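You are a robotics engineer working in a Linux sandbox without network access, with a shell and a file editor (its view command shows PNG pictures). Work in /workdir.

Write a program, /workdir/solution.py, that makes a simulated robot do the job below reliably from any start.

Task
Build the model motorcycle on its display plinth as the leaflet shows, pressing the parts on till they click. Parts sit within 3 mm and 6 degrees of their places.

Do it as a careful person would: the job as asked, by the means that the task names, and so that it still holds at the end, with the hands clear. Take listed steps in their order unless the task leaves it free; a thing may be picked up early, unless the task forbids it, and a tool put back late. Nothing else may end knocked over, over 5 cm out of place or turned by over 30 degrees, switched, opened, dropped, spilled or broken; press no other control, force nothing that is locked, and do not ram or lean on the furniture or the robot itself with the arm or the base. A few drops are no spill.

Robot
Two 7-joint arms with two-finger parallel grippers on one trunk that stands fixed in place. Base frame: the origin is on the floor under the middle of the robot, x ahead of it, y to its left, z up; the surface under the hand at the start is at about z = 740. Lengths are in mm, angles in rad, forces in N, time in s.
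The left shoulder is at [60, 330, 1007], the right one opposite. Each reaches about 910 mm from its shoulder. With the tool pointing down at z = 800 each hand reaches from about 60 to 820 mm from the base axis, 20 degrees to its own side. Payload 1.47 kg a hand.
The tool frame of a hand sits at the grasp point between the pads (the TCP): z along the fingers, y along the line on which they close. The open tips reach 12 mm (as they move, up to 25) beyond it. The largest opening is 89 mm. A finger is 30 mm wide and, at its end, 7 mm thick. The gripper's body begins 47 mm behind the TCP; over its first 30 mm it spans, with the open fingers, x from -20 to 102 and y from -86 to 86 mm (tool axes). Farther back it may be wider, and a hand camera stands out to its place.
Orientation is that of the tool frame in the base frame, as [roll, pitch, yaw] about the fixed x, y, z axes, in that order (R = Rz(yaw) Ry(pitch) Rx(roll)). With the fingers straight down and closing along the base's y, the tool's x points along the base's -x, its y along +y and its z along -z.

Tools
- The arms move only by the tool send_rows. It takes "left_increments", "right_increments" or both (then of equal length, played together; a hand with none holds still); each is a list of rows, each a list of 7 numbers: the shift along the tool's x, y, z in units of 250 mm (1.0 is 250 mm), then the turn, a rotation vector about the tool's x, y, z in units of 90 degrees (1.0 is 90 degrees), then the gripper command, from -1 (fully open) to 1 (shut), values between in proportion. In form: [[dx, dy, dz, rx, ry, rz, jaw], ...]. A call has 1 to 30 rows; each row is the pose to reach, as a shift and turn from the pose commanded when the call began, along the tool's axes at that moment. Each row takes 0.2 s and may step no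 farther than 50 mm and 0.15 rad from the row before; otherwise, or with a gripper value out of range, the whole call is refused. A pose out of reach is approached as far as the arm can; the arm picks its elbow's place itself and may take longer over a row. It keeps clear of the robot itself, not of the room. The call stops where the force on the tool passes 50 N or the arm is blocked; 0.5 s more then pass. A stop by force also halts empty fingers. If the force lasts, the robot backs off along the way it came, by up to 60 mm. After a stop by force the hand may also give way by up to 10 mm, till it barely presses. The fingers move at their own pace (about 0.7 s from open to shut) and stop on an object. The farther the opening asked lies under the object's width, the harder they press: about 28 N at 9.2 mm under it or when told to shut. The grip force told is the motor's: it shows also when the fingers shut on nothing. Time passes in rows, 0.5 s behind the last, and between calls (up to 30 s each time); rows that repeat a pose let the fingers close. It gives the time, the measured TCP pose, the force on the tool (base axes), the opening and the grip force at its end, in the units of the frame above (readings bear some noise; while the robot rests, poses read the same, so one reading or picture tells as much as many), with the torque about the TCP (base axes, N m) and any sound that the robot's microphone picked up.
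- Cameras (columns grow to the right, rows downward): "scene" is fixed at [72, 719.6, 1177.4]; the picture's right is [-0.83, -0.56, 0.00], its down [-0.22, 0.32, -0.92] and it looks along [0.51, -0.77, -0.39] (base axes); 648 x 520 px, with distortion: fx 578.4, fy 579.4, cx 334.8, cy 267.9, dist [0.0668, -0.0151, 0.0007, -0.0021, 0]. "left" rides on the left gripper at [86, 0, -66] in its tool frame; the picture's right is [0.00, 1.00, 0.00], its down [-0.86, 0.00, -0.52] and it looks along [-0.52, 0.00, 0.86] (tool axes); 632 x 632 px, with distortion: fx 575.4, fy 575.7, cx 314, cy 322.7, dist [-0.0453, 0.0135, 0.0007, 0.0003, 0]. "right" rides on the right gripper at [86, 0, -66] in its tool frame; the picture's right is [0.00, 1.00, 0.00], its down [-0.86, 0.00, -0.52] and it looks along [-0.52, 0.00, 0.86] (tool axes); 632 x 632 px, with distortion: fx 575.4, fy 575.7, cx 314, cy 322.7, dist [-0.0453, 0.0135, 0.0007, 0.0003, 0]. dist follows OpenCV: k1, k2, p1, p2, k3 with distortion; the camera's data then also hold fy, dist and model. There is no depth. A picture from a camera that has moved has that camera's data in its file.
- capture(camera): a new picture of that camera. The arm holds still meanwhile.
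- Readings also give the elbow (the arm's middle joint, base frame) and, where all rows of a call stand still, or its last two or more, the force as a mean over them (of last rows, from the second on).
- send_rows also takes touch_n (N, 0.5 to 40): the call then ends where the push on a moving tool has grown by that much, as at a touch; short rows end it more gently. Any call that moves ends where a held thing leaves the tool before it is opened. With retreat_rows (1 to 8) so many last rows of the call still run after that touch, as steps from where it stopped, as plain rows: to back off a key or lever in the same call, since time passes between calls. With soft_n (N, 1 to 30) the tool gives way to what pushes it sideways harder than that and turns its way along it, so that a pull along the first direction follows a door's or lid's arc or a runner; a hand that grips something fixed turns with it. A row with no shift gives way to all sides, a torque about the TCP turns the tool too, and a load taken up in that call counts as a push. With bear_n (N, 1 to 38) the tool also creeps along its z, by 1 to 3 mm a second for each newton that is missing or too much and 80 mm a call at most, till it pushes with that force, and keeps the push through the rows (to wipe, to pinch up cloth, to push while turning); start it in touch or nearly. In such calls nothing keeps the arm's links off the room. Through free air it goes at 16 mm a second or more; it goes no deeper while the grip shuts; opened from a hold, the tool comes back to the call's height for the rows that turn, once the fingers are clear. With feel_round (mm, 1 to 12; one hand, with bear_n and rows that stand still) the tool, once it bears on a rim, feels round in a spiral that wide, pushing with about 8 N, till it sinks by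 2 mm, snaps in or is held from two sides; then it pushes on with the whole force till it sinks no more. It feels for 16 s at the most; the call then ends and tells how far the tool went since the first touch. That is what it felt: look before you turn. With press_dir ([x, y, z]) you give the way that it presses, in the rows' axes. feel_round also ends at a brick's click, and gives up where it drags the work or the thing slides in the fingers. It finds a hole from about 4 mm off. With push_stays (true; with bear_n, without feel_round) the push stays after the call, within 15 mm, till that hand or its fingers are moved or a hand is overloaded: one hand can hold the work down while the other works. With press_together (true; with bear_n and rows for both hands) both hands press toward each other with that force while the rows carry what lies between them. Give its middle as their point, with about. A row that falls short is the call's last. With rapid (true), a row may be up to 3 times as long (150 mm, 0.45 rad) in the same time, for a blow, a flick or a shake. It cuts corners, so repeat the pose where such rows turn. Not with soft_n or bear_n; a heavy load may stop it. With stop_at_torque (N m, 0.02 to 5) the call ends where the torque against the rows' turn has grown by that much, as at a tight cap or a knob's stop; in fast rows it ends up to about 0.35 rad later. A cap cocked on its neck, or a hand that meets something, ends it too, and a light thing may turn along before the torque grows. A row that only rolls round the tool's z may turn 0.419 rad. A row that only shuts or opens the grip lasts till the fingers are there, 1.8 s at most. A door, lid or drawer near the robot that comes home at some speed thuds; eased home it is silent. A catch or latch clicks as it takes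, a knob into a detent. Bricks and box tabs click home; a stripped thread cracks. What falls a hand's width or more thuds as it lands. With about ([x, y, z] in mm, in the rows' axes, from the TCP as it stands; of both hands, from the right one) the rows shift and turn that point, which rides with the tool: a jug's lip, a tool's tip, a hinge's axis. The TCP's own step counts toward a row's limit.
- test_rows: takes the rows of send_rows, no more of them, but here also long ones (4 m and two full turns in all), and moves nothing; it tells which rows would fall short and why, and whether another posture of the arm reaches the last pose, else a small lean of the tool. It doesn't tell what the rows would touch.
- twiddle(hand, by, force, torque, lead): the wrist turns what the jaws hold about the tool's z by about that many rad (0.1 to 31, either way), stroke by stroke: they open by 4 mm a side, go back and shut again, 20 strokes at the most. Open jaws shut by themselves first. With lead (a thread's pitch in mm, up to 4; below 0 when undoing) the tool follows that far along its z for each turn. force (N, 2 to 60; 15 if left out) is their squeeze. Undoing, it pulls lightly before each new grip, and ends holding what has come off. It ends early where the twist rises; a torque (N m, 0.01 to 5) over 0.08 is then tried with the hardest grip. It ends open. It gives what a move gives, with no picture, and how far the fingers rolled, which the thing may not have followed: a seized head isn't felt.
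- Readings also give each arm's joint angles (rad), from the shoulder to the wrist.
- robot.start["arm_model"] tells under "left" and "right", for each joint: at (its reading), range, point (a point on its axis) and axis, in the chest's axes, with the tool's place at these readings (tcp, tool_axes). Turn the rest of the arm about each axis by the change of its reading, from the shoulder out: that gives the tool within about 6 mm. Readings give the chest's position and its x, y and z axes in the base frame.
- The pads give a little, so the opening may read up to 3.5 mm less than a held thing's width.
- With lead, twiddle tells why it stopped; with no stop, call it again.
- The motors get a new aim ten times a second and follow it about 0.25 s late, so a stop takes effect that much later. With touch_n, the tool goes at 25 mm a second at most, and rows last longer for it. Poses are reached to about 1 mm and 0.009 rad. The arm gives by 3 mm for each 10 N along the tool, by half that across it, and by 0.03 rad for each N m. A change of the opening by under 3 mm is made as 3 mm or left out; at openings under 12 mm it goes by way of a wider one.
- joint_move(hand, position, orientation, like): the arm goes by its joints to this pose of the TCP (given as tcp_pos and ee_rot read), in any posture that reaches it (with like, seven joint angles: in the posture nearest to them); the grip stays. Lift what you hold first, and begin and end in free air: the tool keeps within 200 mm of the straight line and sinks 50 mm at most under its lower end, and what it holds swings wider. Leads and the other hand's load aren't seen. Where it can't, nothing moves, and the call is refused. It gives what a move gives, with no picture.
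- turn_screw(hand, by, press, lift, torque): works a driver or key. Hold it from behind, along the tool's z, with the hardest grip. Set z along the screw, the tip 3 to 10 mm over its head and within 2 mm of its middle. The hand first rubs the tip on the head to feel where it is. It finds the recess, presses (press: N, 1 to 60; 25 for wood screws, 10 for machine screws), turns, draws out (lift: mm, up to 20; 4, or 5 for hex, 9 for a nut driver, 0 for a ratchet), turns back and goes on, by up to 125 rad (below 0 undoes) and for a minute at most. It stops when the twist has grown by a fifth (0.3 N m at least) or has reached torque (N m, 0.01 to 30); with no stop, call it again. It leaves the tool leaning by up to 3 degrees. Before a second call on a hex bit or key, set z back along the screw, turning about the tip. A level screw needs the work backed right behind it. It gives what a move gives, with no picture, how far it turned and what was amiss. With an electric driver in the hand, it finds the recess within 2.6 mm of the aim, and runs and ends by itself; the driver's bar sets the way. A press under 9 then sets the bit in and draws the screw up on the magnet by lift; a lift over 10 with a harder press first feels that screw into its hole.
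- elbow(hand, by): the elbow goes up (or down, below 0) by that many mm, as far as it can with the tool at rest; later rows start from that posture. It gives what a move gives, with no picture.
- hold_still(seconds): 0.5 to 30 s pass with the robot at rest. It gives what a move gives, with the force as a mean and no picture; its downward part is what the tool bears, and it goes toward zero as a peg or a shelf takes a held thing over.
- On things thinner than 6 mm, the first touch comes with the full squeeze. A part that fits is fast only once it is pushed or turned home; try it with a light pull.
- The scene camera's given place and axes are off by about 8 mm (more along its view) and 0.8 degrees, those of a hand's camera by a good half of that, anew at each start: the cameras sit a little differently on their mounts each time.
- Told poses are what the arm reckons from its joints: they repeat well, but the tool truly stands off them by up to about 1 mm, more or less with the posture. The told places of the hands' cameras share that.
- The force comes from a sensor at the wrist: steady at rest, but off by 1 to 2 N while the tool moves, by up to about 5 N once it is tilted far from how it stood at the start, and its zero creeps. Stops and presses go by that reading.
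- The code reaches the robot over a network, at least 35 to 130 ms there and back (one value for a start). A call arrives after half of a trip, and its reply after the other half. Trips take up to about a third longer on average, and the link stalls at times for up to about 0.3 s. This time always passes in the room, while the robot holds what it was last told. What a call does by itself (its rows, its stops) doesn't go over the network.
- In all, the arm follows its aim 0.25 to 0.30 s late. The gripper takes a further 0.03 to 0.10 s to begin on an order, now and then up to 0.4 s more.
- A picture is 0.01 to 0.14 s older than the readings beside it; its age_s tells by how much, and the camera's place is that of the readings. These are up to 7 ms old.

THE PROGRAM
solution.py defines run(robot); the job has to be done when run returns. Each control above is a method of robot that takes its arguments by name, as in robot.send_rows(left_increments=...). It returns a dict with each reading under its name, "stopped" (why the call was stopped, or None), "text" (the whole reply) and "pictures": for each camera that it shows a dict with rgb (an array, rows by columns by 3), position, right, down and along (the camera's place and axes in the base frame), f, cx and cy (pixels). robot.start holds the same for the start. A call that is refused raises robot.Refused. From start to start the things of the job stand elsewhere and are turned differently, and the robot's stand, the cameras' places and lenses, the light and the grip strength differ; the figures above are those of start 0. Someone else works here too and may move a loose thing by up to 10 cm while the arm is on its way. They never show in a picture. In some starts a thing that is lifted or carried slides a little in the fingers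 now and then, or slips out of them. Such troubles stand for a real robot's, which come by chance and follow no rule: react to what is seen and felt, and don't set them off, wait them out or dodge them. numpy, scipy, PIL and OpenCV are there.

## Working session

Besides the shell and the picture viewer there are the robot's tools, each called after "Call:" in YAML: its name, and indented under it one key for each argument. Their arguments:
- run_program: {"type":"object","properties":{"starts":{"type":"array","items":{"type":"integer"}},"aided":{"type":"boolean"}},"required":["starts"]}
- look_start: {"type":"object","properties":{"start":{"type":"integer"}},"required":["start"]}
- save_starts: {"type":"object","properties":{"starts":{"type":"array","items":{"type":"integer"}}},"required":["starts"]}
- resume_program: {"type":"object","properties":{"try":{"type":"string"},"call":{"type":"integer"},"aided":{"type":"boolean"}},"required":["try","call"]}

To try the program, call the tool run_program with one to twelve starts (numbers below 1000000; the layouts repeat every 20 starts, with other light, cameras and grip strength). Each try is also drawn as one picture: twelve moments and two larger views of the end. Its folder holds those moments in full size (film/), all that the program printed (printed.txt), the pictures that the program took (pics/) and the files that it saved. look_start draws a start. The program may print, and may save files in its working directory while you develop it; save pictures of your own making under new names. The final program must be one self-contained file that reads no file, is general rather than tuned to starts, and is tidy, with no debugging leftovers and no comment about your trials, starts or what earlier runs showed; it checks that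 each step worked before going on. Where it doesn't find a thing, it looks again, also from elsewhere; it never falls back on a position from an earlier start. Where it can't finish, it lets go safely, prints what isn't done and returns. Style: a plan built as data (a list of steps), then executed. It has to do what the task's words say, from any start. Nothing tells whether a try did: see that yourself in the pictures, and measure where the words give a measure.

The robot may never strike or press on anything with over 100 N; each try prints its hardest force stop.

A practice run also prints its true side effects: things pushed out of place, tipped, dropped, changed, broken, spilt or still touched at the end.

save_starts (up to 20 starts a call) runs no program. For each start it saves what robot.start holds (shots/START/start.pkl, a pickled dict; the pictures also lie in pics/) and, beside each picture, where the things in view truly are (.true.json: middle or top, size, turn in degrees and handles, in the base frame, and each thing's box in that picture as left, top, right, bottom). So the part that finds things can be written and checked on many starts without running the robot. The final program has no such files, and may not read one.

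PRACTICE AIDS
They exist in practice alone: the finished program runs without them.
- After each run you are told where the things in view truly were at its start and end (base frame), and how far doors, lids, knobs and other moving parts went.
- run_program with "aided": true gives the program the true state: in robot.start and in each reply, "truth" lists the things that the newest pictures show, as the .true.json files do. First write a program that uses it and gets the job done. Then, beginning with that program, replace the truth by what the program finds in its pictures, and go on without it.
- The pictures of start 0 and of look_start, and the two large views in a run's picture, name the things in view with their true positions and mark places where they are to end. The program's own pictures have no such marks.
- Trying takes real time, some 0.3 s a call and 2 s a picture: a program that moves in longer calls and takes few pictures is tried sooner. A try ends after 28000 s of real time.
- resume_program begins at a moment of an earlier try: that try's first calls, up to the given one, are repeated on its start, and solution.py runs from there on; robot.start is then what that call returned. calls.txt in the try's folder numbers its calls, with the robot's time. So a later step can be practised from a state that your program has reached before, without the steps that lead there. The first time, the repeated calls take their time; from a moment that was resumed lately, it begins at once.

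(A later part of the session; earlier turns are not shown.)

```bash
cd /workdir; cat src/g_job.py src/e_scene.py
```

```text
# ---------------------------------------------------------------- moving about and looking

BOARD_TOP = 746
LAID_DOUBT = (3, 3, 0.2, 0.003, 0.003, 0.05)
LOOSE_DOUBT = (6, 6, 6, 0.15, 0.15, 0.15)
PLINTH_DOUBT = (1.5, 1.5, 0.05, 0.0005, 0.0005, 0.005)
SEATED_DOUBT = (1.5, 1.5, 1, 0.02, 0.02, 0.02)


class Bench:
    """The two hands over the board: how they get about, and how they find things."""

    def __init__(self, robot):
        self.link, self.scene = Link(robot), Scene()
        self.hands = self.left, self.right = Hand(self.link, 'left'), Hand(self.link, 'right')
        self.left.other, self.right.other = self.right, self.left
        self.parts = {step.name: Thing(step.name, step.solids, shift(*step.laid, 0), step.twins) for step in PLAN}
        self.scene.things += self.parts.values()

    # ------------------------------------------------------------ getting about

    def route(self, hand, goal):
        """A path that leads over everything to the goal, or above it; None if the arm can't go it."""
        start, other = hand.tool, hand.other.bodies(hand.other.tool)
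        lowest = 20 if all(thing.known for thing in self.scene.things) else 115
        joints = hand.follow(line(start, goal), hand.read('joint angles'))
        extras = sorted((0, 360, -360), key=lambda extra: abs(extra + (0 if joints is None else hand.spin * np.degrees(joints[6]))))
        for clear, extra in product((30, 15) if hand.load else (15,), extras):
            direct = [start] + line(start, goal, 10, extra)
            need = (self.scene.lifts(hand.bodies(np.eye(4)), direct, 14, lowest) + clear).clip(0)
            lift = (need - 6 * np.abs(np.subtract.outer(*[np.arange(len(need))] * 2))).max(1)
            raised = [shift(0, 0, h) @ T for h, T in zip(lift, direct)]
            path = line(start, raised[0]) if lift[0] > 1 else []
            for T, after in zip(raised[1:], raised[2:] + [None]):
                if after is None or len(line(path[-1] if path else start, after, 45)) > 1:
                    path.append(T)
            path += line(raised[-1], shift(0, 0, need[-1]) @ goal, 25)
            if all(gap(hand.bodies(T), other) > 10 for T in path) and hand.can_go(path):
                return path
        return None

    def travel(self, hand, goal):
        """Goes to the goal, or as far above it as things demand: straight, or by way of an easy posture."""
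        easy = inv(hand.site) @ shift(400, hand.sign * 300, BOARD_TOP + 280) @ facing(-Z, X)
        for detour in (None, easy, pose(goal[:3, :3], easy[:3, 3]), 'by the joints'):
            if detour is not None: log('swing', hand.side, tw(goal), isinstance(detour, str))  #dev
            if isinstance(detour, str):
                hand.unwind(easy)
            elif detour is not None:
                self.take_route(hand, detour)
            if self.take_route(hand, goal):
                return
        raise Trouble(f'the {hand.side} hand does not get to where it is needed')

    def take_route(self, hand, goal):
        path = self.route(hand, goal)
        if path and 'force' in (hand.send(path) or ''):
            raise Trouble(f'the {hand.side} hand met something on its way')
        return bool(path) and near(hand.tool, path[-1], 4, 4)

    def approach(self, hand, goal, back):
        """Goes from above to the goal, the last stretch along the tool and feeling its way."""
        if hand.go(goal @ shift(0, 0, -back), 18) or hand.go(goal, 5, touch_n=6) and apart(hand.tool, goal)[0] > 2.5:
            raise Trouble(f'the {hand.side} hand touched something too early')

    def withdraw(self, hand, back=55):
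        hand.go(hand.tool @ shift(0, 0, -back), 15)

    def park(self, hand):
        """Takes a hand out of the other's way, with its fingers down."""
        if hand.sign * hand.told[1, 3] < 400 or hand.tool[2, 3] < 230:
            spot = apply(inv(hand.site), (360, hand.sign * 440, BOARD_TOP + 260))
            self.travel(hand, shift(spot) @ facing(-Z, hand.tool[:3, 0] + 0.5 * Y))

    def aim(self, hand, point, distance, R):
        """The tool's pose, turned as R, from which the camera looks at a point."""
        return shift(point - apply(R @ hand.mount, (0, 0, distance))) @ R

    # ------------------------------------------------------------ looking

    def look(self, hand, free, view=None):
        """Takes a picture, fits the free things to it and corrects the hand's idea of its own place."""
        view, things = view or hand.view(), self.scene.things
        self.scene.fit([view], {}, COARSE[1:])
        self.scene.fit([view], free, COARSE[1:], only=[thing for thing in things if thing in free or thing.base in free])
        hand.site = view.told @ inv(camera(view) @ inv(hand.mount))
        return view

    def views_of(self, point, distance, count=3):
        """Pictures of a point from several sides."""
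        hand = min(self.hands, key=lambda hand: np.linalg.norm(point - hand.shoulder) + 300 * bool(hand.load))
        self.park(hand.other)
        if not hand.load:
            hand.set_jaw(OPEN)
        views, yaw = [], np.degrees(np.arctan2(-hand.tool[1, 0], -hand.tool[0, 0]))
        for by, lean in ((0, 25), (0, -10), (80, 10), (-80, 10), (140, 0), (-140, 0), (70, 30), (-70, 30), (180, 25), (0, 40)):
            R = turn(Z, yaw + by) @ turn(Y, lean) @ DOWN
            goals = [self.aim(hand, point, distance + farther, R) for farther in range(0, 200, 20)]
            lifts = self.scene.lifts(hand.bodies(np.eye(4)), goals) + 15
            if len(views) < count and self.take_route(hand, goals[lifts.clip(0).argmin()]):
                views.append(hand.view())
        if views:
            self.scene.fit(views, {})
        return views

    def find_board(self, hand):
        """Finds the plinth, and by it the board: in the first picture, or else from other places."""
        scene = self.scene
        for spot in (None, (380, 100), (380, -60), (460, 220), (300, 100)):
            if spot:
                hand.other.go(inv(hand.other.site) @ shift(340, -hand.sign * 440, BOARD_TOP + 330) @ DOWN)
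                hand.go(inv(hand.site) @ shift(spot[0], hand.sign * spot[1], BOARD_TOP + 330) @ DOWN)
            view = hand.view(None if spot else self.link.robot.start['pictures'][hand.side])
            for thing in scene.things:
                thing.known = False
            starts = [shift(570, 0, BOARD_TOP) @ turn(Z, a) for a in range(-120, -59, 2)]
            hand.site = hand.mean_site = scene.search([view], scene.plinth.shape, starts, (200, 320, 0), 3)[0]
            for thing in scene.things:
                thing.known = True
            scene.fit([view], {}, COARSE, calibrate=True, only=scene.things[:2])
            log('board', hand.side, spot, tw(hand.site), scene.plinth.score, scene.plinth.seen, scene.board.score)  #dev
            if scene.plinth.score > MAYBE:
                return view
            hand.site, hand.mean_site, hand.mount = np.eye(4), np.eye(4), hand.told_mount
        raise Trouble('the plinth is not to be seen')

    def calibrate(self, hand, view):
        """Looks at the hand's half of the board from several sides, to learn how the camera sits and what is where."""
        scene, views = self.scene, [view]
        centre = hand.shoulder[0].clip(-170, 170)
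        for x, yaw, lean in ((centre, 90, 30), (-hand.sign * 330, 90, 0), (centre, 180, 0), (-hand.sign * 330, 240, 20), (centre, 270, 0)):
            goal = self.aim(hand, np.array([x, -75, 20]), 300, turn(Z, 90 + hand.sign * yaw) @ turn(Y, lean) @ DOWN)
            while not self.take_route(hand, goal) and apart(goal, hand.tool)[0] > 30:
                goal = shift(30 * unit(hand.tool[:3, 3] - goal[:3, 3])) @ goal
            views.append(hand.view())
            scene.fit(views, {}, COARSE[1:], calibrate=True, only=scene.things[:2])
        scene.fit(views, {part: loose(part, (0.5, 0.5, 0.1, 0.001, 0.001, 0.01)) for part in self.parts.values()}, calibrate=True)
        log('cal', hand.side, tw(inv(hand.told_mount) @ hand.mount), tw(hand.site))  #dev
        return views

    def survey(self):
        first = [self.find_board(hand) for hand in self.hands]
        views = []
        for hand, view in reversed(list(zip(self.hands, first))):
            self.park(hand.other)
            views += self.calibrate(hand, view)
        self.scene.fit(views, {}, FINE[-1:])
        log('survey', {p.name: round(float(p.score), 2) for p in self.parts.values() if p.score < 0.7}); save(self, 'cal', views)  #dev
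        for part in self.parts.values():
            part.known = part.score > LIKELY

    def notice_missing(self, things):
        """Checks that the last picture showed those of the things that it should have shown."""
        missing = [thing for thing in things if thing.seen > 40 and thing.score < ABSENT and not thing.hand and not thing.fast]
        for thing in missing:
            thing.pose, thing.base, thing.known = thing.place, None, False
        if missing:
            raise Trouble(f'the {missing[0].name} is no longer where it was')

    def best_fit(self, views, thing, starts, freedom, odds=lambda: 1):
        """Fits a thing from several starting poses and keeps the best, weighted by its odds (0 to 1); returns its merit."""
        best, only = (0, 0, 0, thing.pose), [other for other in self.scene.things if thing in (other, other.base)]
        tries = [(T, COARSE) for T in starts]
        if thing.finned:
            tries += [(T @ shift(0, 0, k * FIN_PITCH / 2), FINE[1:]) for T in starts[:4] for k in range(-4, 5)]
        thing.known = True
        for thing.pose, levels in tries:
            self.scene.fit(views, {thing: freedom()}, levels, doubt=np.zeros(6), only=only)
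            if thing.evidence > best[0] and (merit := thing.evidence * odds()) > best[0]:
                best = merit, thing.score, thing.seen, thing.pose
        merit, thing.score, thing.seen, thing.pose = best
        return merit

    def recognise(self, views, thing, spot, half, anyhow):
        """Puts a thing where it fits the pictures best, within half of the spot; returns its score."""
        scene, shape, thing.known = self.scene, thing.shape, False
        rise = scene.heights(half + shape.radius / 2)[tuple((spot[:2] / 4 + 200).astype(int))].clip(10, 170) / 2 if anyhow else 0
        starts = [shift(*(spot - apply(T, shape.middle))[:2], rise - 3 - apply(T, shape.vertices)[:, 2].min()) @ T
                  for T in thing.turns(anyhow) if thing is not scene.plinth or T[2, 2] > 0.999]
        cell = max(half / 40, 2, shape.radius / 12 if anyhow else min(4, shape.radius / 25))
        found = scene.search(views, shape, starts, (half, half, max(rise, 3)), cell, 30 if anyhow else 12)
        maps = [scene.unexplained(view, 1) for view in views]
        self.best_fit(views, thing, found, lambda: loose(thing, LOOSE_DOUBT),
                      lambda: scene.credible(thing, views, maps) * (1 if thing.pose[2, 2] > 0.99 else 0.93))
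        log('recognise', thing.name, half, anyhow, len(starts), thing.score, thing.middle, thing.pose[2, :3])  #dev
        thing.known = thing.score > MAYBE
        return thing.score

    def locate(self, thing):
        """Looks for a thing that isn't where it was: first about there, then farther and farther away. A find is checked from near."""
        last = thing.middle * [1, 1, 0]
        spots = [last] + sorted(map(np.array, product(range(-480, 481, 240), (-180, 50), [0])), key=lambda spot: np.linalg.norm(spot - last))
        best = LIKELY, None
        for spot, ways in [(last, (False, True))] + [(spot, [anyhow]) for anyhow in (False, True) for spot in spots[1:]]:
            views = self.views_of(spot + 20 * Z, 340)
            save(self, 'locate ' + thing.name, views)  #dev
            for anyhow in ways:
                if len(views) > 1 and self.recognise(views, thing, spot, 140, anyhow) > MAYBE:
                    find = thing.middle
                    close = self.views_of(find, 140 + 1.4 * thing.shape.radius) or views
                    save(self, 'close ' + thing.name, close)  #dev
                    for in_any_way in (False, True):
                        if self.recognise(close, thing, find, 14, in_any_way) > SURE:
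                            shot(self, close[0], 'found ' + thing.name, [thing])  #dev
                            return
                        best = max(best, (thing.score, thing.pose), key=lambda entry: entry[0])
                thing.known = False
            if best[1] is not None and (best[0] > LIKELY + 0.1 or spot is spots[-1]):
                thing.pose, thing.known = best[1], True
                log('recognised at last', best[0])  #dev
                return
        raise Stuck(f'the {thing.name} is nowhere to be seen')

# ---------------------------------------------------------------- the scene

COARSE = ((24, 12), (14, 6), (7, 3), (4, 1.4), (3, 0.8))    # (pixels searched, pixels of doubt) for each round of a fit
FINE = COARSE[2:]
ARM_DOUBT = (0.5, 0.5, 0.5, 0.0012, 0.0012, 0.0012)
SURE, LIKELY, MAYBE, ABSENT = 0.72, 0.52, 0.42, 0.3         # scores of a fit


class Thing:
    """A rigid body. Its pose is in the board's frame, in its base's once it is mounted, or in the tool's while it is held."""

    def __init__(self, name, solids, T, twins=(np.eye(4),)):
        self.name, self.shape, self.home, self.pose, self.twins = name, Shape(solids), T, T, twins
        self.hand = self.base = None
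        self.known, self.fast, self.picks, self.finned = True, False, [], 'fins' in self.shape.paints
        self.score = self.seen = self.misses = self.pokes = 0

    @property
    def place(self):
        return self.hand.tool @ self.pose if self.hand else self.base.pose @ self.pose if self.base else self.pose

    @property
    def shown(self):
        return self.known and (not self.base or self.base.known)

    @property
    def evidence(self):
        return max(0.01, self.score - ABSENT) * np.sqrt(self.seen)

    @property
    def middle(self):
        return apply(self.place, self.shape.middle)

    def turns(self, anyhow):
        """The ways in which the thing may lie: on a flat top, or anyhow."""
        step = np.clip(500 / self.shape.radius, *((14, 22) if anyhow else (2, 12)))
        tilts = [np.eye(4)] + self.shape.rests(self.twins)
        if anyhow:
            z, ups = np.linspace(1, -1, int(41000 / step ** 2)), [Z]
            angle = 2.4 * np.arange(len(z))
            for up in np.c_[np.sqrt(1 - z * z) * np.cos(angle), np.sqrt(1 - z * z) * np.sin(angle), z]:
                if (np.array(self.twins)[:, :3, :3] @ up @ np.transpose(ups)).max() < np.cos(np.radians(0.7 * step)):
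                    ups.append(up)
            tilts += [inv(facing(up)) for up in ups]
        return [turn(Z, a) @ T for T in tilts for a in np.arange(0, 360, step)]


def loose(thing, doubt):
    """The freedom of a thing to shift, and to turn about its middle."""
    return shift(apply(thing.pose, thing.shape.middle)), doubt


def camera(view):
    return inv(view.hand.mean_site) @ view.told @ view.error @ view.hand.mount


class Scene:
    def __init__(self):
        self.board, self.plinth = Thing('board', BOARD, np.eye(4)), Thing('plinth', PLINTH, np.eye(4))
        self.things = [self.board, self.plinth] + [Thing('stand', solids, np.eye(4)) for solids in STANDS]
        self.leaflet = Shape(LEAFLET)
        self.floors = [(Shape(TABLE), np.eye(4)), (self.board.shape, np.eye(4))]

    def in_view(self, view):
        """The known things that may show in a picture, with their poses in the camera's frame."""
        back, shown = inv(camera(view)), {}
        for thing in self.things:
            T = inv(view.hand.mount) @ thing.pose if thing.hand is view.hand else back @ thing.place
            centre = apply(T, thing.shape.middle)
            if thing.shown and np.abs(centre[:2]).max() < 0.6 * centre[2] + 1.2 * thing.shape.radius:
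                shown[thing] = T
        return shown

    def covers(self, view, shown):
        fingers = gripper(inv(view.hand.mount), view.width, FINGER_SHADOW)[:2]
        tool, width = view.other
        other = gripper(inv(tool @ view.hand.mount), width, FINGER_SHADOW) if np.linalg.norm(tool[:3, 3]) < 300 else []
        return [(thing.shape, T) for thing, T in shown.items()] + fingers + other

    def fit(self, views, free, levels=FINE, doubt=ARM_DOUBT, calibrate=False, only=None):
        """Moves the free things, and the cameras a little, till the models' edges lie on those in the pictures.

        free maps a thing to (frame, doubt): how far it may shift and turn along that frame's axes. With calibrate,
        the place of the camera on the hand and that of the board are found too. Each thing gets a score, the
        share of its edges that the pictures bear out, and the number of its edge points that were seen."""
        hand = views[0].hand
        doubts = {**{view: doubt for view in views}, **{thing: d for thing, (_, d) in free.items()}}
        if calibrate:
            doubts.update(site=(20, 20, 10, 0.01, 0.01, 0.05), mount=(6, 6, 8, 0.01, 0.01, 0.01))
        slot = {key: slice(6 * k, 6 * k + 6) for k, key in enumerate(doubts)}
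        stiff = np.concatenate(list(doubts.values())).clip(1e-5) ** -2.0
        total = np.zeros(len(stiff))
        for reach, spread in levels:
            found = []
            for view in views:
                shown = self.in_view(view)
                covers, far = self.covers(view, shown), 150 + 2.0 * abs(camera(view)[2, 3])
                for thing, T in shown.items():
                    if only and thing not in only:
                        continue
                    pick, pixels, normal, slope = view.edges(thing.shape, T, covers, 8 if thing is self.board else 3.5, coarse=spread > 2)
                    points = apply(T, thing.shape.points[pick])
                    near = points[:, 2] < far
                    if near.sum() < 4:
                        continue
                    frames = {}
                    if thing in free:
                        frames[thing] = 1, T @ inv(thing.pose) @ free[thing][0]
                    if thing.base in free:
                        frames[thing.base] = 1, inv(camera(view)) @ free[thing.base][0]
                    if thing.hand is not view.hand:
                        frames[view] = -1, inv(view.hand.mount)
                    if calibrate:
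                        frames.update(site=(1, inv(camera(view))), mount=(-1, np.eye(4)))
                    J = np.zeros((near.sum(), len(stiff)))
                    for key, (sign, frame) in frames.items():
                        pull = sign * slope[near] @ frame[:3, :3]
                        J[:, slot[key]] = np.c_[pull, np.cross(apply(inv(frame), points[near]), pull)]
                    found.append((thing, J, *view.steps(pixels[near], normal[near], reach)))
            for thing in only or self.things:
                thing.score, thing.seen = 0.0, 0
            if not found:
                return
            J, where, strength = (np.vstack([entry[k] for entry in found]) for k in (1, 2, 3))
            change = np.zeros(len(stiff))
            for _ in range(6):
                offset, weight = match(where, strength, J @ change, spread)
                weighted = J.T * weight / (4 * spread ** 2 + 1)
                change = np.linalg.solve(weighted @ J + np.diag(stiff), weighted @ offset - stiff * total)
            total += change
            for view in views:
                view.error = view.error @ from_twist(change[slot[view]])
            for thing, (frame, _) in free.items():
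                thing.pose = frame @ from_twist(change[slot[thing]]) @ inv(frame) @ thing.pose
            if calibrate:
                hand.site = hand.mean_site = hand.mean_site @ from_twist(change[slot['site']])
                hand.mount = hand.mount @ from_twist(change[slot['mount']])
        weight = match(where, strength, J @ change, 1.2)[1]
        owner = np.concatenate([[id(thing)] * len(rows) for thing, rows, _, _ in found])
        for thing in {entry[0] for entry in found}:
            mine = owner == id(thing)
            thing.score, thing.seen = weight[mine].sum() / (mine.sum() + 5) / 0.8, mine.sum()

    def search(self, views, shape, starts, half, cell, count=6, frame=np.eye(4)):
        """The likeliest poses of a shape that isn't known yet: one of the starts, shifted by up to half along the frame's axes.

        The edges in each picture are drawn out through a grid of cells, through which the shape's own edges are then slid."""
        hull = shape.vertices[ConvexHull(shape.vertices).vertices]
        corners = np.vstack([(apply(T, hull).min(0), apply(T, hull).max(0)) for T in starts])
        steps = np.round(np.divide(half, cell)).astype(int)
        origin, window = corners.min(0) - steps * cell, 2 * steps + 1
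        counts = (np.ptp(corners, axis=0) / cell).astype(int) + window + 1
        layer = origin + np.moveaxis(np.indices([*counts[:2], 1]), 0, -1)[:, :, 0] * cell
        volumes = []
        for view in views:
            back = inv(camera(view)) @ frame
            scale = view.f[0] / max(80, apply(back, corners.mean(0))[2])
            maps = np.round(100 * self.unexplained(view, 0.5 * cell * scale)).astype(np.int8)
            maps[:, 0, 0] = 0
            volume = np.zeros((8, counts[2], *counts[:2]), np.int8)
            for k in range(counts[2]):
                pixels = view.project(apply(back, layer + k * cell * Z))
                u, v = np.moveaxis(np.where(view.inside(pixels)[..., None], pixels + 0.5, 0).astype(int), -1, 0)
                volume[:, k] = maps[:, v, u]
            volume = np.lib.stride_tricks.sliding_window_view(volume, np.roll(window, 1), (1, 2, 3))
            volumes.append((view, back, np.clip(shape.radius * scale / 8, 4, 20), volume))
        found = []
        for T in starts:
            total = np.zeros(np.roll(window, 1), np.float32)
            for view, back, spacing, volume in volumes:
                pick, _, normal, _ = view.edges(shape, back @ T, [(shape, back @ T)], spacing, -400)
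                i, j, k = np.round((apply(T, shape.points[pick]) - origin) / cell - steps).astype(int).T
                total += volume[direction(normal), k, i, j].sum(0, dtype=np.int32) * spacing
            k, i, j = np.unravel_index(total.argmax(), total.shape)
            found.append((total.max(), shift(((i, j, k) - steps) * cell) @ T))
        chosen = []
        for _, T in sorted(found, key=lambda entry: -entry[0])[:40 * count]:
            if len(chosen) < count and all(shape.clearance(apply(inv(U) @ T, hull)).max() > 1.2 * cell for U in chosen):
                chosen.append(T)
        return chosen

    def unexplained(self, view, slack):
        """The picture's edges as evidence for or against a thing that isn't known yet: none on the edges of known things, little on their faces."""
        weight = np.ones(view.size[::-1], np.float32)
        shown = self.in_view(view)
        covers, maps = self.covers(view, shown), view.ridges(slack) - 0.2
        for k, (shape, T) in enumerate(covers):
            if shape not in (self.board.shape, self.plinth.shape):
                for corners in shape.corners:
                    rim = cv2.convexHull(view.project(apply(T, corners)).astype(np.int32))
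                    cv2.fillConvexPoly(weight, rim, 0.4 if k < len(shown) else 0)
        known = np.zeros(maps.shape, np.uint8)
        for shape, T in covers:
            _, pixels, normal, _ = view.edges(shape, T, covers, 2)
            for near in (-1, 0, 1):
                known[(direction(normal) + near) % 8, pixels[:, 1].astype(int), pixels[:, 0].astype(int)] = 1
        disc = np.ones((2 * round(slack) + 7,) * 2, np.uint8)
        return maps * weight * [1 - cv2.dilate(mask, disc) for mask in known]

    def credible(self, thing, views, maps):
        """Whether a thing can be where it seems: resting on something, inside nothing, and with edges of its own."""
        body, others = [(thing.shape, thing.pose)], self.obstacles(thing)
        inner = np.resize(thing.shape.centres, (len(thing.shape.cloud) // 8, 3))
        points = apply(thing.pose, np.r_[thing.shape.cloud, inner])
        if (gap(body, self.floors) < -3.5 or gap(body, self.floors + others) > 3.5 or thing.middle[1] > 160
                or sum((shape.clearance(apply(inv(T), points), 2) < -2.5).mean() for shape, T in others) > 0.04):
            return False
        own = []
        for view, evidence in zip(views, maps):
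            covers = self.covers(view, self.in_view(view))
            _, pixels, normal, _ = view.edges(thing.shape, inv(camera(view)) @ thing.pose, covers)
            own += list(evidence[direction(normal), pixels[:, 1].astype(int), pixels[:, 0].astype(int)] != 0)
        return sum(own) > 20 + 0.25 * len(own)

    def heights(self, margin):
        """A map of the highest thing within the margin, in cells of 4 mm, from -800 to 800 mm."""
        grid = np.zeros((400, 400), np.float32)
        grid[:, 232:] = 90
        grid[95:305] = np.maximum(grid[95:305], np.clip((np.arange(400) * 4 - 800 - 130) * 336 / 180, 0, 330))
        for thing in self.things[1:]:
            if thing.known and not thing.hand:
                points = apply(thing.place, thing.shape.cloud)
                np.maximum.at(grid, tuple(np.clip(points[:, :2] / 4 + 200, 0, 399).astype(int).T), points[:, 2])
        return cv2.dilate(grid, cv2.getStructuringElement(cv2.MORPH_ELLIPSE, (2 * int(margin / 4) + 1,) * 2))

    def lifts(self, bodies, poses, margin=14, lowest=0):
        """By how much the bodies, carried to each of the poses, have to be raised to just pass over everything."""
        cloud = np.vstack([apply(T, shape.cloud[::3]) for shape, T in bodies])
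        points = np.array([apply(T, cloud) for T in poses])
        i, j = np.moveaxis(np.clip(points[..., :2] / 4 + 200, 0, 399).astype(int), -1, 0)
        return (self.heights(margin)[i, j].clip(lowest) - points[..., 2]).max(1)

    def obstacles(self, but=None):
        things = [thing for thing in self.things[1:] if thing.shown and thing is not but and not thing.hand]
        return [(thing.shape, thing.place) for thing in things] + [(self.leaflet, np.eye(4))]
```

```bash
cd /workdir; cat src/d_hand.py src/c_view.py src/b_models.py
```

```text
# ---------------------------------------------------------------- the hands

OPEN = 88.9
FINGER = (slab('hand', -15.3, 15.3, 3.6, -39, 0) + box('hand', -8, 8, 3, 10, -43, -6.5)
          + box('hand', -14.5, 14.5, -1.6, 15.5, -51, -36) + tube('hand', 8, (-12, 22.4, -58), (12, 22.4, -58)))
FINGER, FINGER_SHADOW = (Shape(moved([(paint, p + margin * np.sign(p - p.mean(0))) for paint, p in FINGER], shift(0, 3.6, 0)))
                         for margin in (0, 0.8))
KNUCKLE = Shape(hull('hand', [(x, y, z) for x in (-7, 7) for y, z in ((0, -6), (54, 19), (41, 45), (0, 6))]))
PALM = Shape(hull('hand', [(a * x, b * 52, z) for x, z in ((22, -47), (33, -150)) for a in (1, -1) for b in (1, -1)])
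             + slab('hand', -49, -28, 15, -117, -84) + tube('hand', 46, (0, 0, -150), (0, 0, -290))
             + prism('hand', -16, 16, (61, -84), (88, -62), (102, -84), (75, -103)) + tube('hand', 6, (30, 0, -120), (70, 0, -92)))


def tip(width):
    """How far the fingertips reach beyond the TCP at this opening."""
    return np.sqrt(55 ** 2 - (width / 2 - 9) ** 2) - 30


def gripper(T, width, finger=FINGER):
    """The gripper at the pose T as a list of (shape, pose), the fingers first."""
    sides = [T, T @ turn(Z, 180)]
    swing = turn(X, 40.15 - np.degrees(np.arcsin((width / 2 - 9) / 55)))
    return ([(finger, S @ shift(0, width / 2, tip(width))) for S in sides]
            + [(KNUCKLE, S @ shift(0, 35, -88) @ swing) for S in sides] + [(PALM, T)])


class Trouble(Exception):
    """Something didn't go as it should."""


class Stuck(Exception):
    """The job can't go on."""


class Link:
    """The robot, with its latest readings and the sounds of the clips so far."""

    def __init__(self, robot):
        self.robot, self.reply, self.sounds = robot, robot.start, []

    def ask(self, name, **arguments):
        try:
            reply = getattr(self.robot, name)(**arguments)
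        except self.robot.Refused as refusal:
            raise Trouble(f'{name} was refused: {refusal}') from refusal
        self.sounds += re.findall('snap|pop', str(reply.get('heard')))
        return reply

    def call(self, name, **arguments):
        """Moves the robot; returns why it was stopped, if it was."""
        self.reply = self.ask(name, **arguments)
        return self.reply['stopped']


class Hand:
    """One arm. Its poses are those of the TCP in the board's frame."""

    def __init__(self, link, side):
        self.link, self.side, self.sign = link, side, 1 if side == 'left' else -1
        self.other = None
        self.jaw, self.load, self.load_width, self.setbacks = -1.0, None, 0, 0
        self.site = self.mean_site = np.eye(4)      # the board in the base frame: as seen last, and on the whole
        start = link.robot.start
        self.told_mount = self.mount = inv(self.told) @ View(start['pictures'][side]).told     # the camera on the tool
        model = start['arm_model'][side]
        chest = pose(np.transpose(start['chest axes']), start['chest position'])
        self.pivots, self.axes = apply(chest, model['point']), unit(model['axis']) @ chest[:3, :3].T
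        self.rest, self.limits = np.array(model['at']), np.array([*model['range'][:6], (-99, 99)])
        self.rest_tool = chest @ pose(Rotation.from_matrix(np.transpose(model['tool_axes'])).as_matrix(), model['tcp'])
        self.spin = np.sign(self.axes[6] @ self.rest_tool[:3, 2])

    def read(self, name):
        return np.array(self.link.reply[f'{self.side}_{name}'])

    @property
    def told(self):
        return pose(Rotation.from_euler('xyz', self.read('ee_rot')).as_matrix(), self.read('tcp_pos'))

    @property
    def tool(self):
        return inv(self.site) @ self.told

    @property
    def width(self):
        return float(self.read('width'))

    @property
    def force(self):
        return self.read('wrist_force') @ self.site[:3, :3]

    @property
    def shoulder(self):
        return apply(inv(self.site), self.pivots[1])

    def bodies(self, T):
        """The gripper and what it holds, with the tool at T."""
        return gripper(T, self.width) + ([(self.load.shape, T @ self.load.pose)] if self.load else [])

    def view(self, picture=None):
        view = View(picture or self.link.ask('capture', camera=self.side)['pictures'][self.side])
        view.hand, view.width, view.told, view.error = self, self.width, view.told @ inv(self.told_mount), np.eye(4)
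        view.other = inv(self.other.tool) @ self.tool, self.other.width
        return view

    def forward(self, joints):
        """The tool's pose (base frame) at these joint angles, and its Jacobian."""
        R, p, pivots, axes = np.eye(3), np.zeros(3), np.zeros((7, 3)), np.zeros((7, 3))
        for k, step in enumerate(Rotation.from_rotvec(self.axes * (joints - self.rest)[:, None]).as_matrix()):
            pivots[k], axes[k] = R @ self.pivots[k] + p, R @ self.axes[k]
            R = R @ step
            p = pivots[k] - R @ self.pivots[k]
        T = pose(R, p) @ self.rest_tool
        return T, np.c_[np.cross(axes, T[:3, 3] - pivots) / 300, axes].T

    def follow(self, path, joints):
        """The joint angles at the end of a path, or None where it leaves the arm's reach. The last joint is taken to be endless."""
        for goal in path:
            goal = self.site @ goal
            for _ in range(12):
                T, J = self.forward(joints)
                miss = np.r_[(goal - T)[:3, 3] / 300, Rotation.from_matrix(goal[:3, :3] @ T[:3, :3].T).as_rotvec()]
                if np.abs(miss).max() < 0.005:
                    break
                ease = 1 - ((joints - self.limits.mean(1)) / np.ptp(self.limits, axis=1) * 2) ** 6 * 0.95
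                step = ease * (J.T @ np.linalg.solve(J * ease @ J.T + 1e-3 * np.eye(6), miss))
                joints = np.clip(joints + step, self.limits[:, 0] + 0.05, self.limits[:, 1] - 0.05)
            else:
                return None
        return joints

    def strain(self, T, spare=10):
        """How awkward it is for the wrist to be at T; inf unless the arm gets there and back with some to spare."""
        T = shift(spare * unit((T[:3, 3] - self.shoulder) * [1, 1, 0])) @ T
        beyond = [T, T @ shift(0, 0, -40 - 3 * spare), shift(0, 0, 45 + 5 * spare) @ T]
        joints = self.follow(line(inv(self.site) @ self.rest_tool, T, 60)[::2] + beyond, self.rest)
        roll = np.inf if joints is None else np.arccos(np.cos(joints[6]))
        return 100 * max(0, roll - 1.6) if roll < np.pi - 0.02 * spare else np.inf

    def reaches(self, T, spare=10):
        return self.strain(T, spare) < np.inf

    def can_go(self, path):
        """Asks the robot whether the arm would get along a path."""
        rows = self.rows(path[::-1 - len(path) // 30][::-1])
        with suppress(Trouble):
            return 'fall short' not in self.link.ask('test_rows', **rows)['text']
        return False

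    def rows(self, path):
        back = inv(self.tool)
        rows = [[*map(float, to_twist(back @ T) / np.repeat([250, np.pi / 2], 3)), self.jaw] for T in path]
        return {f'{self.side}_increments': rows}

    def send(self, path, **options):
        """Runs through the poses; returns why it was stopped, if it was."""
        for k in range(0, len(path), 19):
            lead = line(self.tool, path[k], 49)
            if len(lead) > 2:
                return 'the arm fell short'
            stopped = self.link.call('send_rows', **self.rows(lead + path[k + 1:k + 19]), **options)
            self.check_load()
            if stopped:
                return stopped
        return None

    def unwind(self, T):
        """Rises, and goes to T by the joints, into the plainest posture."""
        self.go(shift(0, 0, max(0, 330 - self.tool[2, 3])) @ self.tool)
        like = self.follow(line(inv(self.site) @ self.rest_tool, T), self.rest)
        like = self.rest if like is None else np.r_[like[:6], np.angle(np.exp(1j * like[6]))]
        T = self.site @ T
        self.link.call('joint_move', hand=self.side, position=T[:3, 3].tolist(), like=like.tolist(),
                       orientation=Rotation.from_matrix(T[:3, :3]).as_euler('xyz').tolist())
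        self.check_load()

    def check_load(self):
        if self.load and self.width < max(self.load_width - 2.5, 1.2):
            self.link.call('send_rows', **self.rows([self.tool] * 2))
            self.load_width = self.width
            if self.width < 1.2:
                part = self.let_go()
                part.known = False
                raise Trouble(f'the {part.name} slipped out of the fingers')

    def go(self, goal, step=40, **options):
        return self.send(line(self.tool, goal, step), **options)

    def set_jaw(self, width):
        self.jaw = float(np.clip(1 - 2 * width / OPEN, -1, 1))

    def spread(self, width):
        self.set_jaw(width)
        for _ in range(3):
            self.send([self.tool] * 2)
            if self.width > width - 3.5 if width else self.read('finger_force') > 15:
                return

    def take(self, part):
        part.pose, part.hand, part.base = inv(self.tool) @ part.place, self, None
        self.load, self.load_width, self.setbacks = part, self.width, 0

    def let_go(self):
        part, self.load = self.load, None
        if part.hand is self:
            part.pose, part.hand = part.place, None
        return part


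# ---------------------------------------------------------------- pictures

class View:
    """One picture with its lens."""

    def __init__(self, picture):
        self.rgb = np.asarray(picture['rgb'])[..., :3]
        self.smooth = cv2.GaussianBlur(self.rgb.astype(np.float32), (0, 0), 0.7)
        self.f = np.array([picture['f'], picture.get('fy', picture['f'])])
        self.centre = np.array([picture['cx'], picture['cy']])
        self.dist = np.array(picture.get('dist', np.zeros(5)), float)
        u, _, v = np.linalg.svd(np.array([picture['right'], picture['down'], picture['along']], float).T)
        self.told = pose(u @ v, picture['position'])
        self.size = np.array(self.rgb.shape[1::-1])

    def project(self, points):
        """Pixels of points given in the camera's frame."""
        x, y = np.clip(points[..., :2] / np.maximum(points[..., 2:], 1), -1.5, 1.5).reshape(-1, 2).T
        k1, k2, p1, p2, k3 = self.dist
        r = x * x + y * y
        g = 1 + r * (k1 + r * (k2 + r * k3))
        u = x * g + 2 * p1 * x * y + p2 * (r + 2 * x * x)
        v = y * g + p1 * (r + 2 * y * y) + 2 * p2 * x * y
        return (np.c_[u, v] * self.f + self.centre).reshape(points.shape[:-1] + (2,))

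    def inside(self, pixels, margin=3):
        return ((pixels > margin) & (pixels < self.size - 1 - margin)).all(-1)

    def edges(self, shape, T, others, spacing=3.0, margin=3, coarse=False):
        """Visible edge points of a shape at pose T (camera frame); others are (shape, pose) that may hide them.

        Returns their indices in the shape, their pixels, the outward normals in the picture and the
        change of each pixel along its normal for a shift of the point (camera frame).
        Cooling fins are left out where they can't be told apart."""
        rays = inv(T)[:3, 3] - shape.points
        front, other = (rays * shape.face).sum(1), (rays * shape.other_face).sum(1)
        pick = np.nonzero(((front > 0) != (other > 0)) | (shape.crease & (front > 0)))[0]
        points = apply(T, shape.points[pick])
        pixels = self.project(points)
        along = self.project(points + 0.1 * shape.tangent[pick] @ T[:3, :3].T) - pixels
        run = np.cumsum(np.linalg.norm(along, axis=1) * 10 * shape.step[pick]) // spacing
        keep = np.nonzero((np.diff(run, prepend=-1) > 0) & self.inside(pixels, margin) & (points[:, 2] > 20))[0]
        for body, B in others:
            if len(keep):
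                keep = keep[~body.hides(inv(B)[:3, 3], apply(inv(B), points[keep]))]
        pick, points, pixels = pick[keep], points[keep], pixels[keep]
        normal = unit(along[keep, ::-1] * [1, -1])
        slope = np.c_[normal * self.f, -(normal * self.f * points[:, :2]).sum(1) / points[:, 2]] / points[:, 2:]
        outward = np.where((slope * ((shape.face + shape.other_face)[pick] @ T[:3, :3].T)).sum(1) < 0, -1, 1)[:, None]
        blurred = coarse | (np.abs(slope @ T[:3, 2]) < 1.4) | (np.abs(unit(points) @ T[:3, 2]) > 0.8)
        keep = ~(blurred & shape.crease[pick] & (shape.paint[pick] == 'fins'))
        return pick[keep], pixels[keep], (normal * outward)[keep], (slope * outward)[keep]

    def steps(self, pixels, normal, reach):
        """The colour steps along each normal, within reach pixels: their offsets and strengths (0 to 1)."""
        offsets = np.arange(-reach - 2, reach + 3, dtype=np.float32)
        line = pixels[:, None] + offsets[:, None] * normal[:, None]
        colour = sum(cv2.remap(self.smooth, (line + k * normal[:, None, ::-1] * [1, -1]).astype(np.float32), None,
                               cv2.INTER_LINEAR, borderMode=cv2.BORDER_REPLICATE) for k in (-1.5, 0, 1.5)) / 3
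        rise = np.linalg.norm(colour[:, 2:] - colour[:, :-2], axis=2)
        before, peak, after = rise[:, :-2], rise[:, 1:-1], rise[:, 2:]
        contrast = peak / (colour[:, 2:-2].mean(2) + 40)
        strength = np.where((peak > before) & (peak >= after), contrast ** 2 / (contrast ** 2 + 0.2 ** 2), 0)
        where = offsets[2:-2] + 0.5 * (before - after) / np.minimum(before - 2 * peak + after, -1e-3)
        best = np.argsort(-strength, axis=1)[:, :4]
        return np.take_along_axis(where, best, 1).clip(-reach - 1, reach + 1), np.take_along_axis(strength, best, 1)

    def ridges(self, slack):
        """For eight directions of the normal: how clearly (0 to 1) such an edge passes within slack pixels of each pixel."""
        gx, gy = (cv2.Sobel(self.smooth, cv2.CV_32F, *order) / 4 for order in ((1, 0), (0, 1)))
        angle = np.arctan2(2 * (gx * gy).sum(2), (gx * gx - gy * gy).sum(2))
        contrast = (gx * gx + gy * gy).sum(2) / (self.smooth.mean(2) + 40) ** 2
        strength = contrast / (contrast + 0.25 ** 2)
        maps = [strength * (0.5 + 0.5 * np.cos(angle - k * np.pi / 4)) ** 5 for k in range(8)]
        disc = cv2.getStructuringElement(cv2.MORPH_ELLIPSE, (2 * round(slack) + 1,) * 2)
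        maps = np.array([cv2.GaussianBlur(cv2.dilate(m, disc), (0, 0), 1 + slack / 2) for m in maps])
        return (1.3 * (maps - 0.8 * maps.mean(0))).clip(0, 1)


def direction(normal):
    return np.round(np.arctan2(normal[:, 1], normal[:, 0]) * 8 / np.pi).astype(int) % 8


def match(where, strength, expected, spread):
    """Softly assign each edge point to the colour steps near its expected offset: (offset, weight)."""
    like = strength * np.exp(-0.5 * ((where - expected[:, None]) / spread) ** 2)
    total = like.sum(1)
    return (like * where).sum(1) / (total + 1e-9), total / (total + 0.25)


# ---------------------------------------------------------------- the kit (x to the motorcycle's front, z up)

def chock(paint, x, z, half):
    ramp = prism(paint, -half - 4, half + 4, (16, 0), (37, 0), (37, 11.5), (34, 11.5))
    wall = hull(paint, [(u, half + y, w) for u in (-19, 19) for y, w in ((0, 0), (4, 0), (4, 21), (2, 21), (0, 15.3))])
    return moved(ends(ramp) + pair(wall), shift(x, 0, z))


def wheel(tread, shoulder, half, axle):
    tyre = [(-half, 46.9), (-shoulder, 51.85), (-tread, 53.6), (tread, 53.6), (shoulder, 51.85), (half, 46.9)]
    return moved(lathe('rubber', (0, 0, 0), Y, tyre, 48) + tube('chrome', 2.2, (0, -axle, 0), (0, axle, 0)), shift(0, 0, 53.2))


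def rounded(paint, rim, levels):
    """A body that is symmetric in y: its rim (x, half width), scaled and shifted at each level."""
    return hull(paint, [(x * long + ahead, side * y * wide, z) for z, long, wide, ahead in levels
                        for side in (1, -1) for x, y in rim])


TABLE = box('table', -900, 900, -500, 500, -40, -6)
BOARD = box('wood', -440, 440, -250, 100, -6, 0)
PLINTH = (slab('walnut', -204.5, 204.5, 51.4, 0, 16, 1.5) + box('brass', -34, 34, -48, -39.1, 16, 16.4)
          + slab('black', -62, -33, 32, 16, 36) + slab('black', 16, 46, 32, 16, 36)
          + peg('chrome', (-40, 0, 36), 3, 13.6) + peg('chrome', (24, 0, 36), 3, 13.6)
          + chock('black', -136, 16, 15.4) + chock('black', 136, 16, 12.4))
STANDS = [
    moved(chock('stand', 0, 0, 15.4), shift(-320, 60, 0)),
    moved(chock('stand', 0, 0, 12.4), shift(320, 60, 0)),
    moved(slab('stand', -78.85, -68.85, 5, 0, 8) + slab('stand', 62.15, 72.15, 5, 0, 30), shift(338.15, -85, 0)),
    moved(slab('stand', -55.2, -45.2, 5, 0, 107) + slab('stand', 5.8, 15.8, 14, 0, 10)
          + tube('stand', 2.2, (10.8, -23, 12), (10.8, 23, 12)), shift(350.2, -13, 0)),
    moved(slab('stand', -4.7, 4.8, 13.9, 0, 8) + pair(box('stand', -27.8, -16, 52.2, 58, 0, 27.9)), shift(384.7, -180, 0)),
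    moved(slab('stand', -9, 10.3, 5, 0, 8), shift(269.5, -185, 0)),
]
LEAFLET = moved(prism('paper', -420, 420, (130, -6), (310, 330), (450, 330), (450, -6)), turn(Z, 90))

WIDE_WHEEL = wheel(8.2, 11.8, 14.55, 24)
NARROW_WHEEL = wheel(5.2, 8.8, 11.6, 22)
FRAME = (slab('black', -40.2, 75.8, 21, 0, 4) + hole(-10.2, 0, 4, 3.1) + hole(53.8, 0, 4, 3.1)
         + box('black', -38.2, 15.8, -42, -20.9, 0, 4, 2.5)
         + peg('black', (-30.2, -28.8, 4), 2, 6) + peg('black', (7.8, -28.8, 4), 2, 6)
         + slab('black', -52.2, -27.2, 23.5, 66, 70, 2.5) + lathe('black', (-33.2, 0, 70), Z, [(0, 5), (2, 5)])
         + peg('black', (-33.2, 0, 72), 2, 5.8)
         + slab('black', 101.9, 113.7, 7, 87, 94, 1.5) + peg('black', (107.8, 0, 94), 2, 6)
         + pair(box('black', 41.8, 77.8, 20.9, 36, 0.7, 4, 4.5) + peg('black', (-47.2, 9, 70), 2, 6)
                + tube('black', 2.3, (-37.2, 21.5, 3), (-37.2, 21.5, 66.5))
                + tube('black', 2.3, (-50.05, 21.5, 67.25), (-97.75, 21.5, 40.2))
                + tube('black', 2.3, (-36.7, 21.5, 2.3), (-97.1, 21.5, 33))
                + box('black', -113.7, -98.7, 19.3, 22.8, 36.3, 41) + box('black', -113.7, -109.3, 19.3, 22.8, 26.3, 37)
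                + box('black', -103.1, -98.7, 19.3, 22.8, 26.3, 37)
                + tube('black', 2.4, (74.1, 18, 3.5), (81.7, 17.1, 15.8), (106.7, 5, 87))))
ENGINE = (slab('alloy', -44.8, 43, 18, 0, 9.6, 1.5) + cushion('alloy', -44.8, -9.2, 18, 7, 33.2, 3.5, 3, 1)
          + lathe('alloy', (17.05, 0, 18), Y, [(-18, 19.2), (-15, 21.9), (15, 21.9), (18, 19.2)], 24)
          + moved(ends(moved(lathe('alloy', (0, 0, 0), Z, [(-14, 12.6), (0, 12.6)], 24) + peg('alloy', (0, 0, 0), 3, 12.4),
                             shift(14.5, 0, 38.5) @ turn(Y, 22.5))), shift(17.05, 0, 0))
          + hull('chrome', np.vstack([lathe('chrome', (x, 0, 18.3), Y, [(17, r), (21.5, r), (24, r - 2)])[0][1]
                                      for x, r in ((-27.4, 10.9), (16.05, 9.2))]))
          + lathe('chrome', (17.05, 0, 20.7), Y, [(-17, 10.9), (-21, 9.6), (-22, 8)])
          + box('chrome', -38.2, -15.4, -20.5, -17, 11.4, 28.7))
ENGINE = [(paint, np.maximum(points, (-99, -99, 0))) for paint, points in ENGINE]
FIN_PITCH = 2.66
CYLINDER = (disc('black', 0, 32, 9.8) + hole(0, 0, 0, 3.4) + disc('alloy', 2.35, 3.35, 12.2) + disc('alloy', 31.6, 32.6, 13.9)
            + [s for k in range(1, 11) for s in disc('fins', 2.35 + FIN_PITCH * k, 3.35 + FIN_PITCH * k, 12.2 if k < 7 else 13.9)]
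            + lathe('chrome', (0, 0, 0), Z, [(32.6, 12.5), (35.9, 12.1), (37.9, 10.8), (39.4, 8)], 24))
EXHAUST = (box('black', -23.6, 26, -4.05, 11.8, 0, 6.5, 1.5) + hole(-17.8, 7.7, 6.5, 2.1) + hole(20.2, 7.7, 6.5, 2.1)
           + tube('chrome', 4.65, (-97.3, -0.4, 11.9), (-7.7, -0.4, 11.9)) + tube('chrome', 4.65, (-85.75, -0.4, 21.4), (-7.8, -0.4, 21.4))
           + tube('chrome', 2.8, (-9, -0.4, 11.9), (80, -0.3, 12.5), (88.7, 0.2, 17.6), (93.8, 2.7, 45.9), (82.9, 16.9, 60.15))
           + tube('chrome', 2.8, (-9, -0.4, 21.4), (2.1, 0.2, 20.8), (8.1, -0.2, 24.65), (12.2, 2.3, 50.2), (18.2, 17.8, 62.4)))
BACKBONE = (slab('black', -79.85, -44, 9, 15.1, 18.7, 1.5) + slab('black', -79.85, -67, 9, 8, 15.1, 1.5)
            + peg('black', (-74.85, 0, 18.7), 2, 6) + peg('black', (-56.85, 0, 18.7), 2, 6)
            + tube('black', 2.7, (-43.8, 0, 17.6), (-30.9, 0, 33.5), (62, 0, 34.8))
            + slab('black', -22.85, 45.15, 7, 32, 38, 2) + peg('black', (-10.85, 0, 38), 2, 6) + peg('black', (35.15, 0, 38), 2, 6)
            + slab('black', 60.15, 74.15, 7, 30, 37, 1.5) + tube('black', 4.9, (75.2, 0, 39.6), (64.6, 0, 59.35))
            + slab('black', 57.15, 71.15, 7, 59, 65, 2.5) + peg('black', (64.15, 0, 65), 2, 6))
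FENDER = (arch('blue', -1.3, -7.3, 31.8, 173.7, [(18, 50.9), (17.2, 55.2), (14.2, 57.7), (5, 59.6)], 14)
          + slab('blue', 45.65, 63.65, 14, 29, 35, 1.5) + slab('blue', -9.35, 24.65, 8, 44, 54)
          + peg('blue', (-3.35, 0, 54), 2, 6) + peg('blue', (18.65, 0, 54), 2, 6)
          + moved(cushion('red', -5.8, 5.8, 8.7, -3, 7.65, 2, 2, 0.5), shift(-53.8, 0, 18.2) @ turn(Y, -65))
          + pair(hole(57.65, 9, 35, 2.1) + box('black', -35.35, 24.65, 26.3, 49, 0, 3, 2) + box('black', -9, -2.4, 19.7, 28, 0, 3)
                 + peg('black', (-21.35, 40, 3), 2, 6) + peg('black', (10.65, 40, 3), 2, 6)
                 + tube('chrome', 1.5, (-33, 22.3, 35.2), (31, 22.3, 35.2))
                 + tube('chrome', 1.4, (-27.7, 22.3, 35.2), (-27.7, 27.7, 24), (-27.7, 27.7, 3))
                 + tube('chrome', 1.4, (18.8, 22.3, 35.2), (18.8, 27.7, 24), (18.8, 27.7, 3))))
SADDLE = rounded('leather', [(-28.4, 5), (-27.55, 13.8), (-22.9, 21.5), (-17.4, 24.7), (-9, 25.05), (-1, 24.2), (7, 20.6),
                             (22.6, 11), (26.45, 6.9), (27.8, 2)],
                 [(0, 1, 1, 0), (7, 1, 1, 0), (10, 0.95, 0.95, 0), (12.3, 0.8, 0.8, 0)]) + hole(2, 0, 0, 2.2) + hole(20, 0, 0, 2.2)
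TANK = (rounded('blue', [(-40.9, 5), (-39.2, 8.4), (-33.5, 13.6), (-26, 17.7), (-17, 21.9), (-6, 26), (6, 26.9), (17.5, 27),
                         (27, 24.5), (35.9, 19.9), (40, 11.2), (41, 3)],
                [(0, 1.03, 1.01, 0), (7, 1, 1, 0), (13.6, 0.937, 0.972, 2.2), (20.5, 0.782, 0.837, 3.9), (24, 0.605, 0.644, 7),
                 (25.5, 0.3, 0.25, 9)])
        + cushion('chrome', -14, 27, 4.1, 21, 26.2, 1.5, 1.5, 0.3) + hole(-22.5, 0, 0, 2.2) + hole(23.5, 0, 0, 2.2)
        + pair(lathe('chrome', (19.9, 14, 18), Z, [(0, 3.9), (8.7, 3.9), (9.7, 2.4)])))
FORK = (slab('chrome', -56.2, -36.2, 23, 107, 113, 4.5) + hole(-50.2, 0, 113, 2.2)
        + slab('chrome', -29.5, -21.4, 22, 77, 82, 2) + slab('chrome', -21.4, -2.2, 7, 77, 82, 1.5)
        + peg('chrome', (-17.2, 0, 82), 2, 6) + peg('chrome', (-7.2, 0, 82), 2, 6)
        + arch('blue', 10.8, 12, 39.5, 132.3, [(14.5, 51.8), (14, 54.9), (11.5, 57.2), (4, 58.7)], 9)
        + pair(peg('chrome', (-42.2, 9, 113), 2, 6) + tube('chrome', 2.9, (-41.3, 19, 107.4), (-12.7, 19, 56))
               + tube('alloy', 4.1, (-12.7, 19, 56), (6.9, 19, 20.6)) + box('alloy', 3.3, 18.3, 17.3, 20.8, 14.3, 19)
               + box('alloy', 3.3, 7.7, 17.3, 20.8, 4.3, 15) + box('alloy', 13.9, 18.3, 17.3, 20.8, 4.3, 15)))
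HANDLEBAR = (slab('black', -4.9, 5.5, 13.9, 8, 14, 1.5) + tube('chrome', 2, (0, -19, 21.8), (0, 19, 21.8))
             + pair(hole(0.4, 9, 14, 2.1) + tube('chrome', 1.6, (0, 3.2, 14), (0, 3.2, 22))
                    + tube('chrome', 2, (0, 19, 21.8), (-10.8, 40.4, 31.1), (-15.9, 46.7, 31.1))
                    + tube('black', 3.2, (-15.9, 46.7, 31.1), (-26.9, 62, 31.1))
                    + tube('chrome', 0.9, (-10, 40.5, 32), (-6.8, 43.8, 46.3))
                    + lathe('chrome', (-7.3, 45, 51.2), X, [(-0.8, 5.3), (0.8, 5.3)])))
LAMP = (slab('chrome', -8.7, 10, 6, 8, 14, 1.5)
        + lathe('chrome', (0, 0, 27.85), X, [(-12.8, 1), (-10.5, 6), (-7, 9.9), (1, 13.2), (9.7, 14), (11.9, 10.9), (13.5, 5)], 24))
PANNIER = (slab('leather', -28.1, 28.1, 9.5, 0, 28, 4.4) + cushion('leather', -28.4, 28.4, 10.2, 27.9, 38.2, 5, 8, 0.3)
           + ends(hole(16, 0, 0, 2.2) + pair(box('strap', 11.8, 16.15, 9, 9.9, 12.1, 32.2) + box('chrome', 11.1, 16.9, 9, 10.4, 17.2, 21.25))))
PAD = cushion('leather', -24, 24, 16, 0, 12, 8, 5.4, 0.6) + ends(hole(11, 0, 0, 2.2))
```

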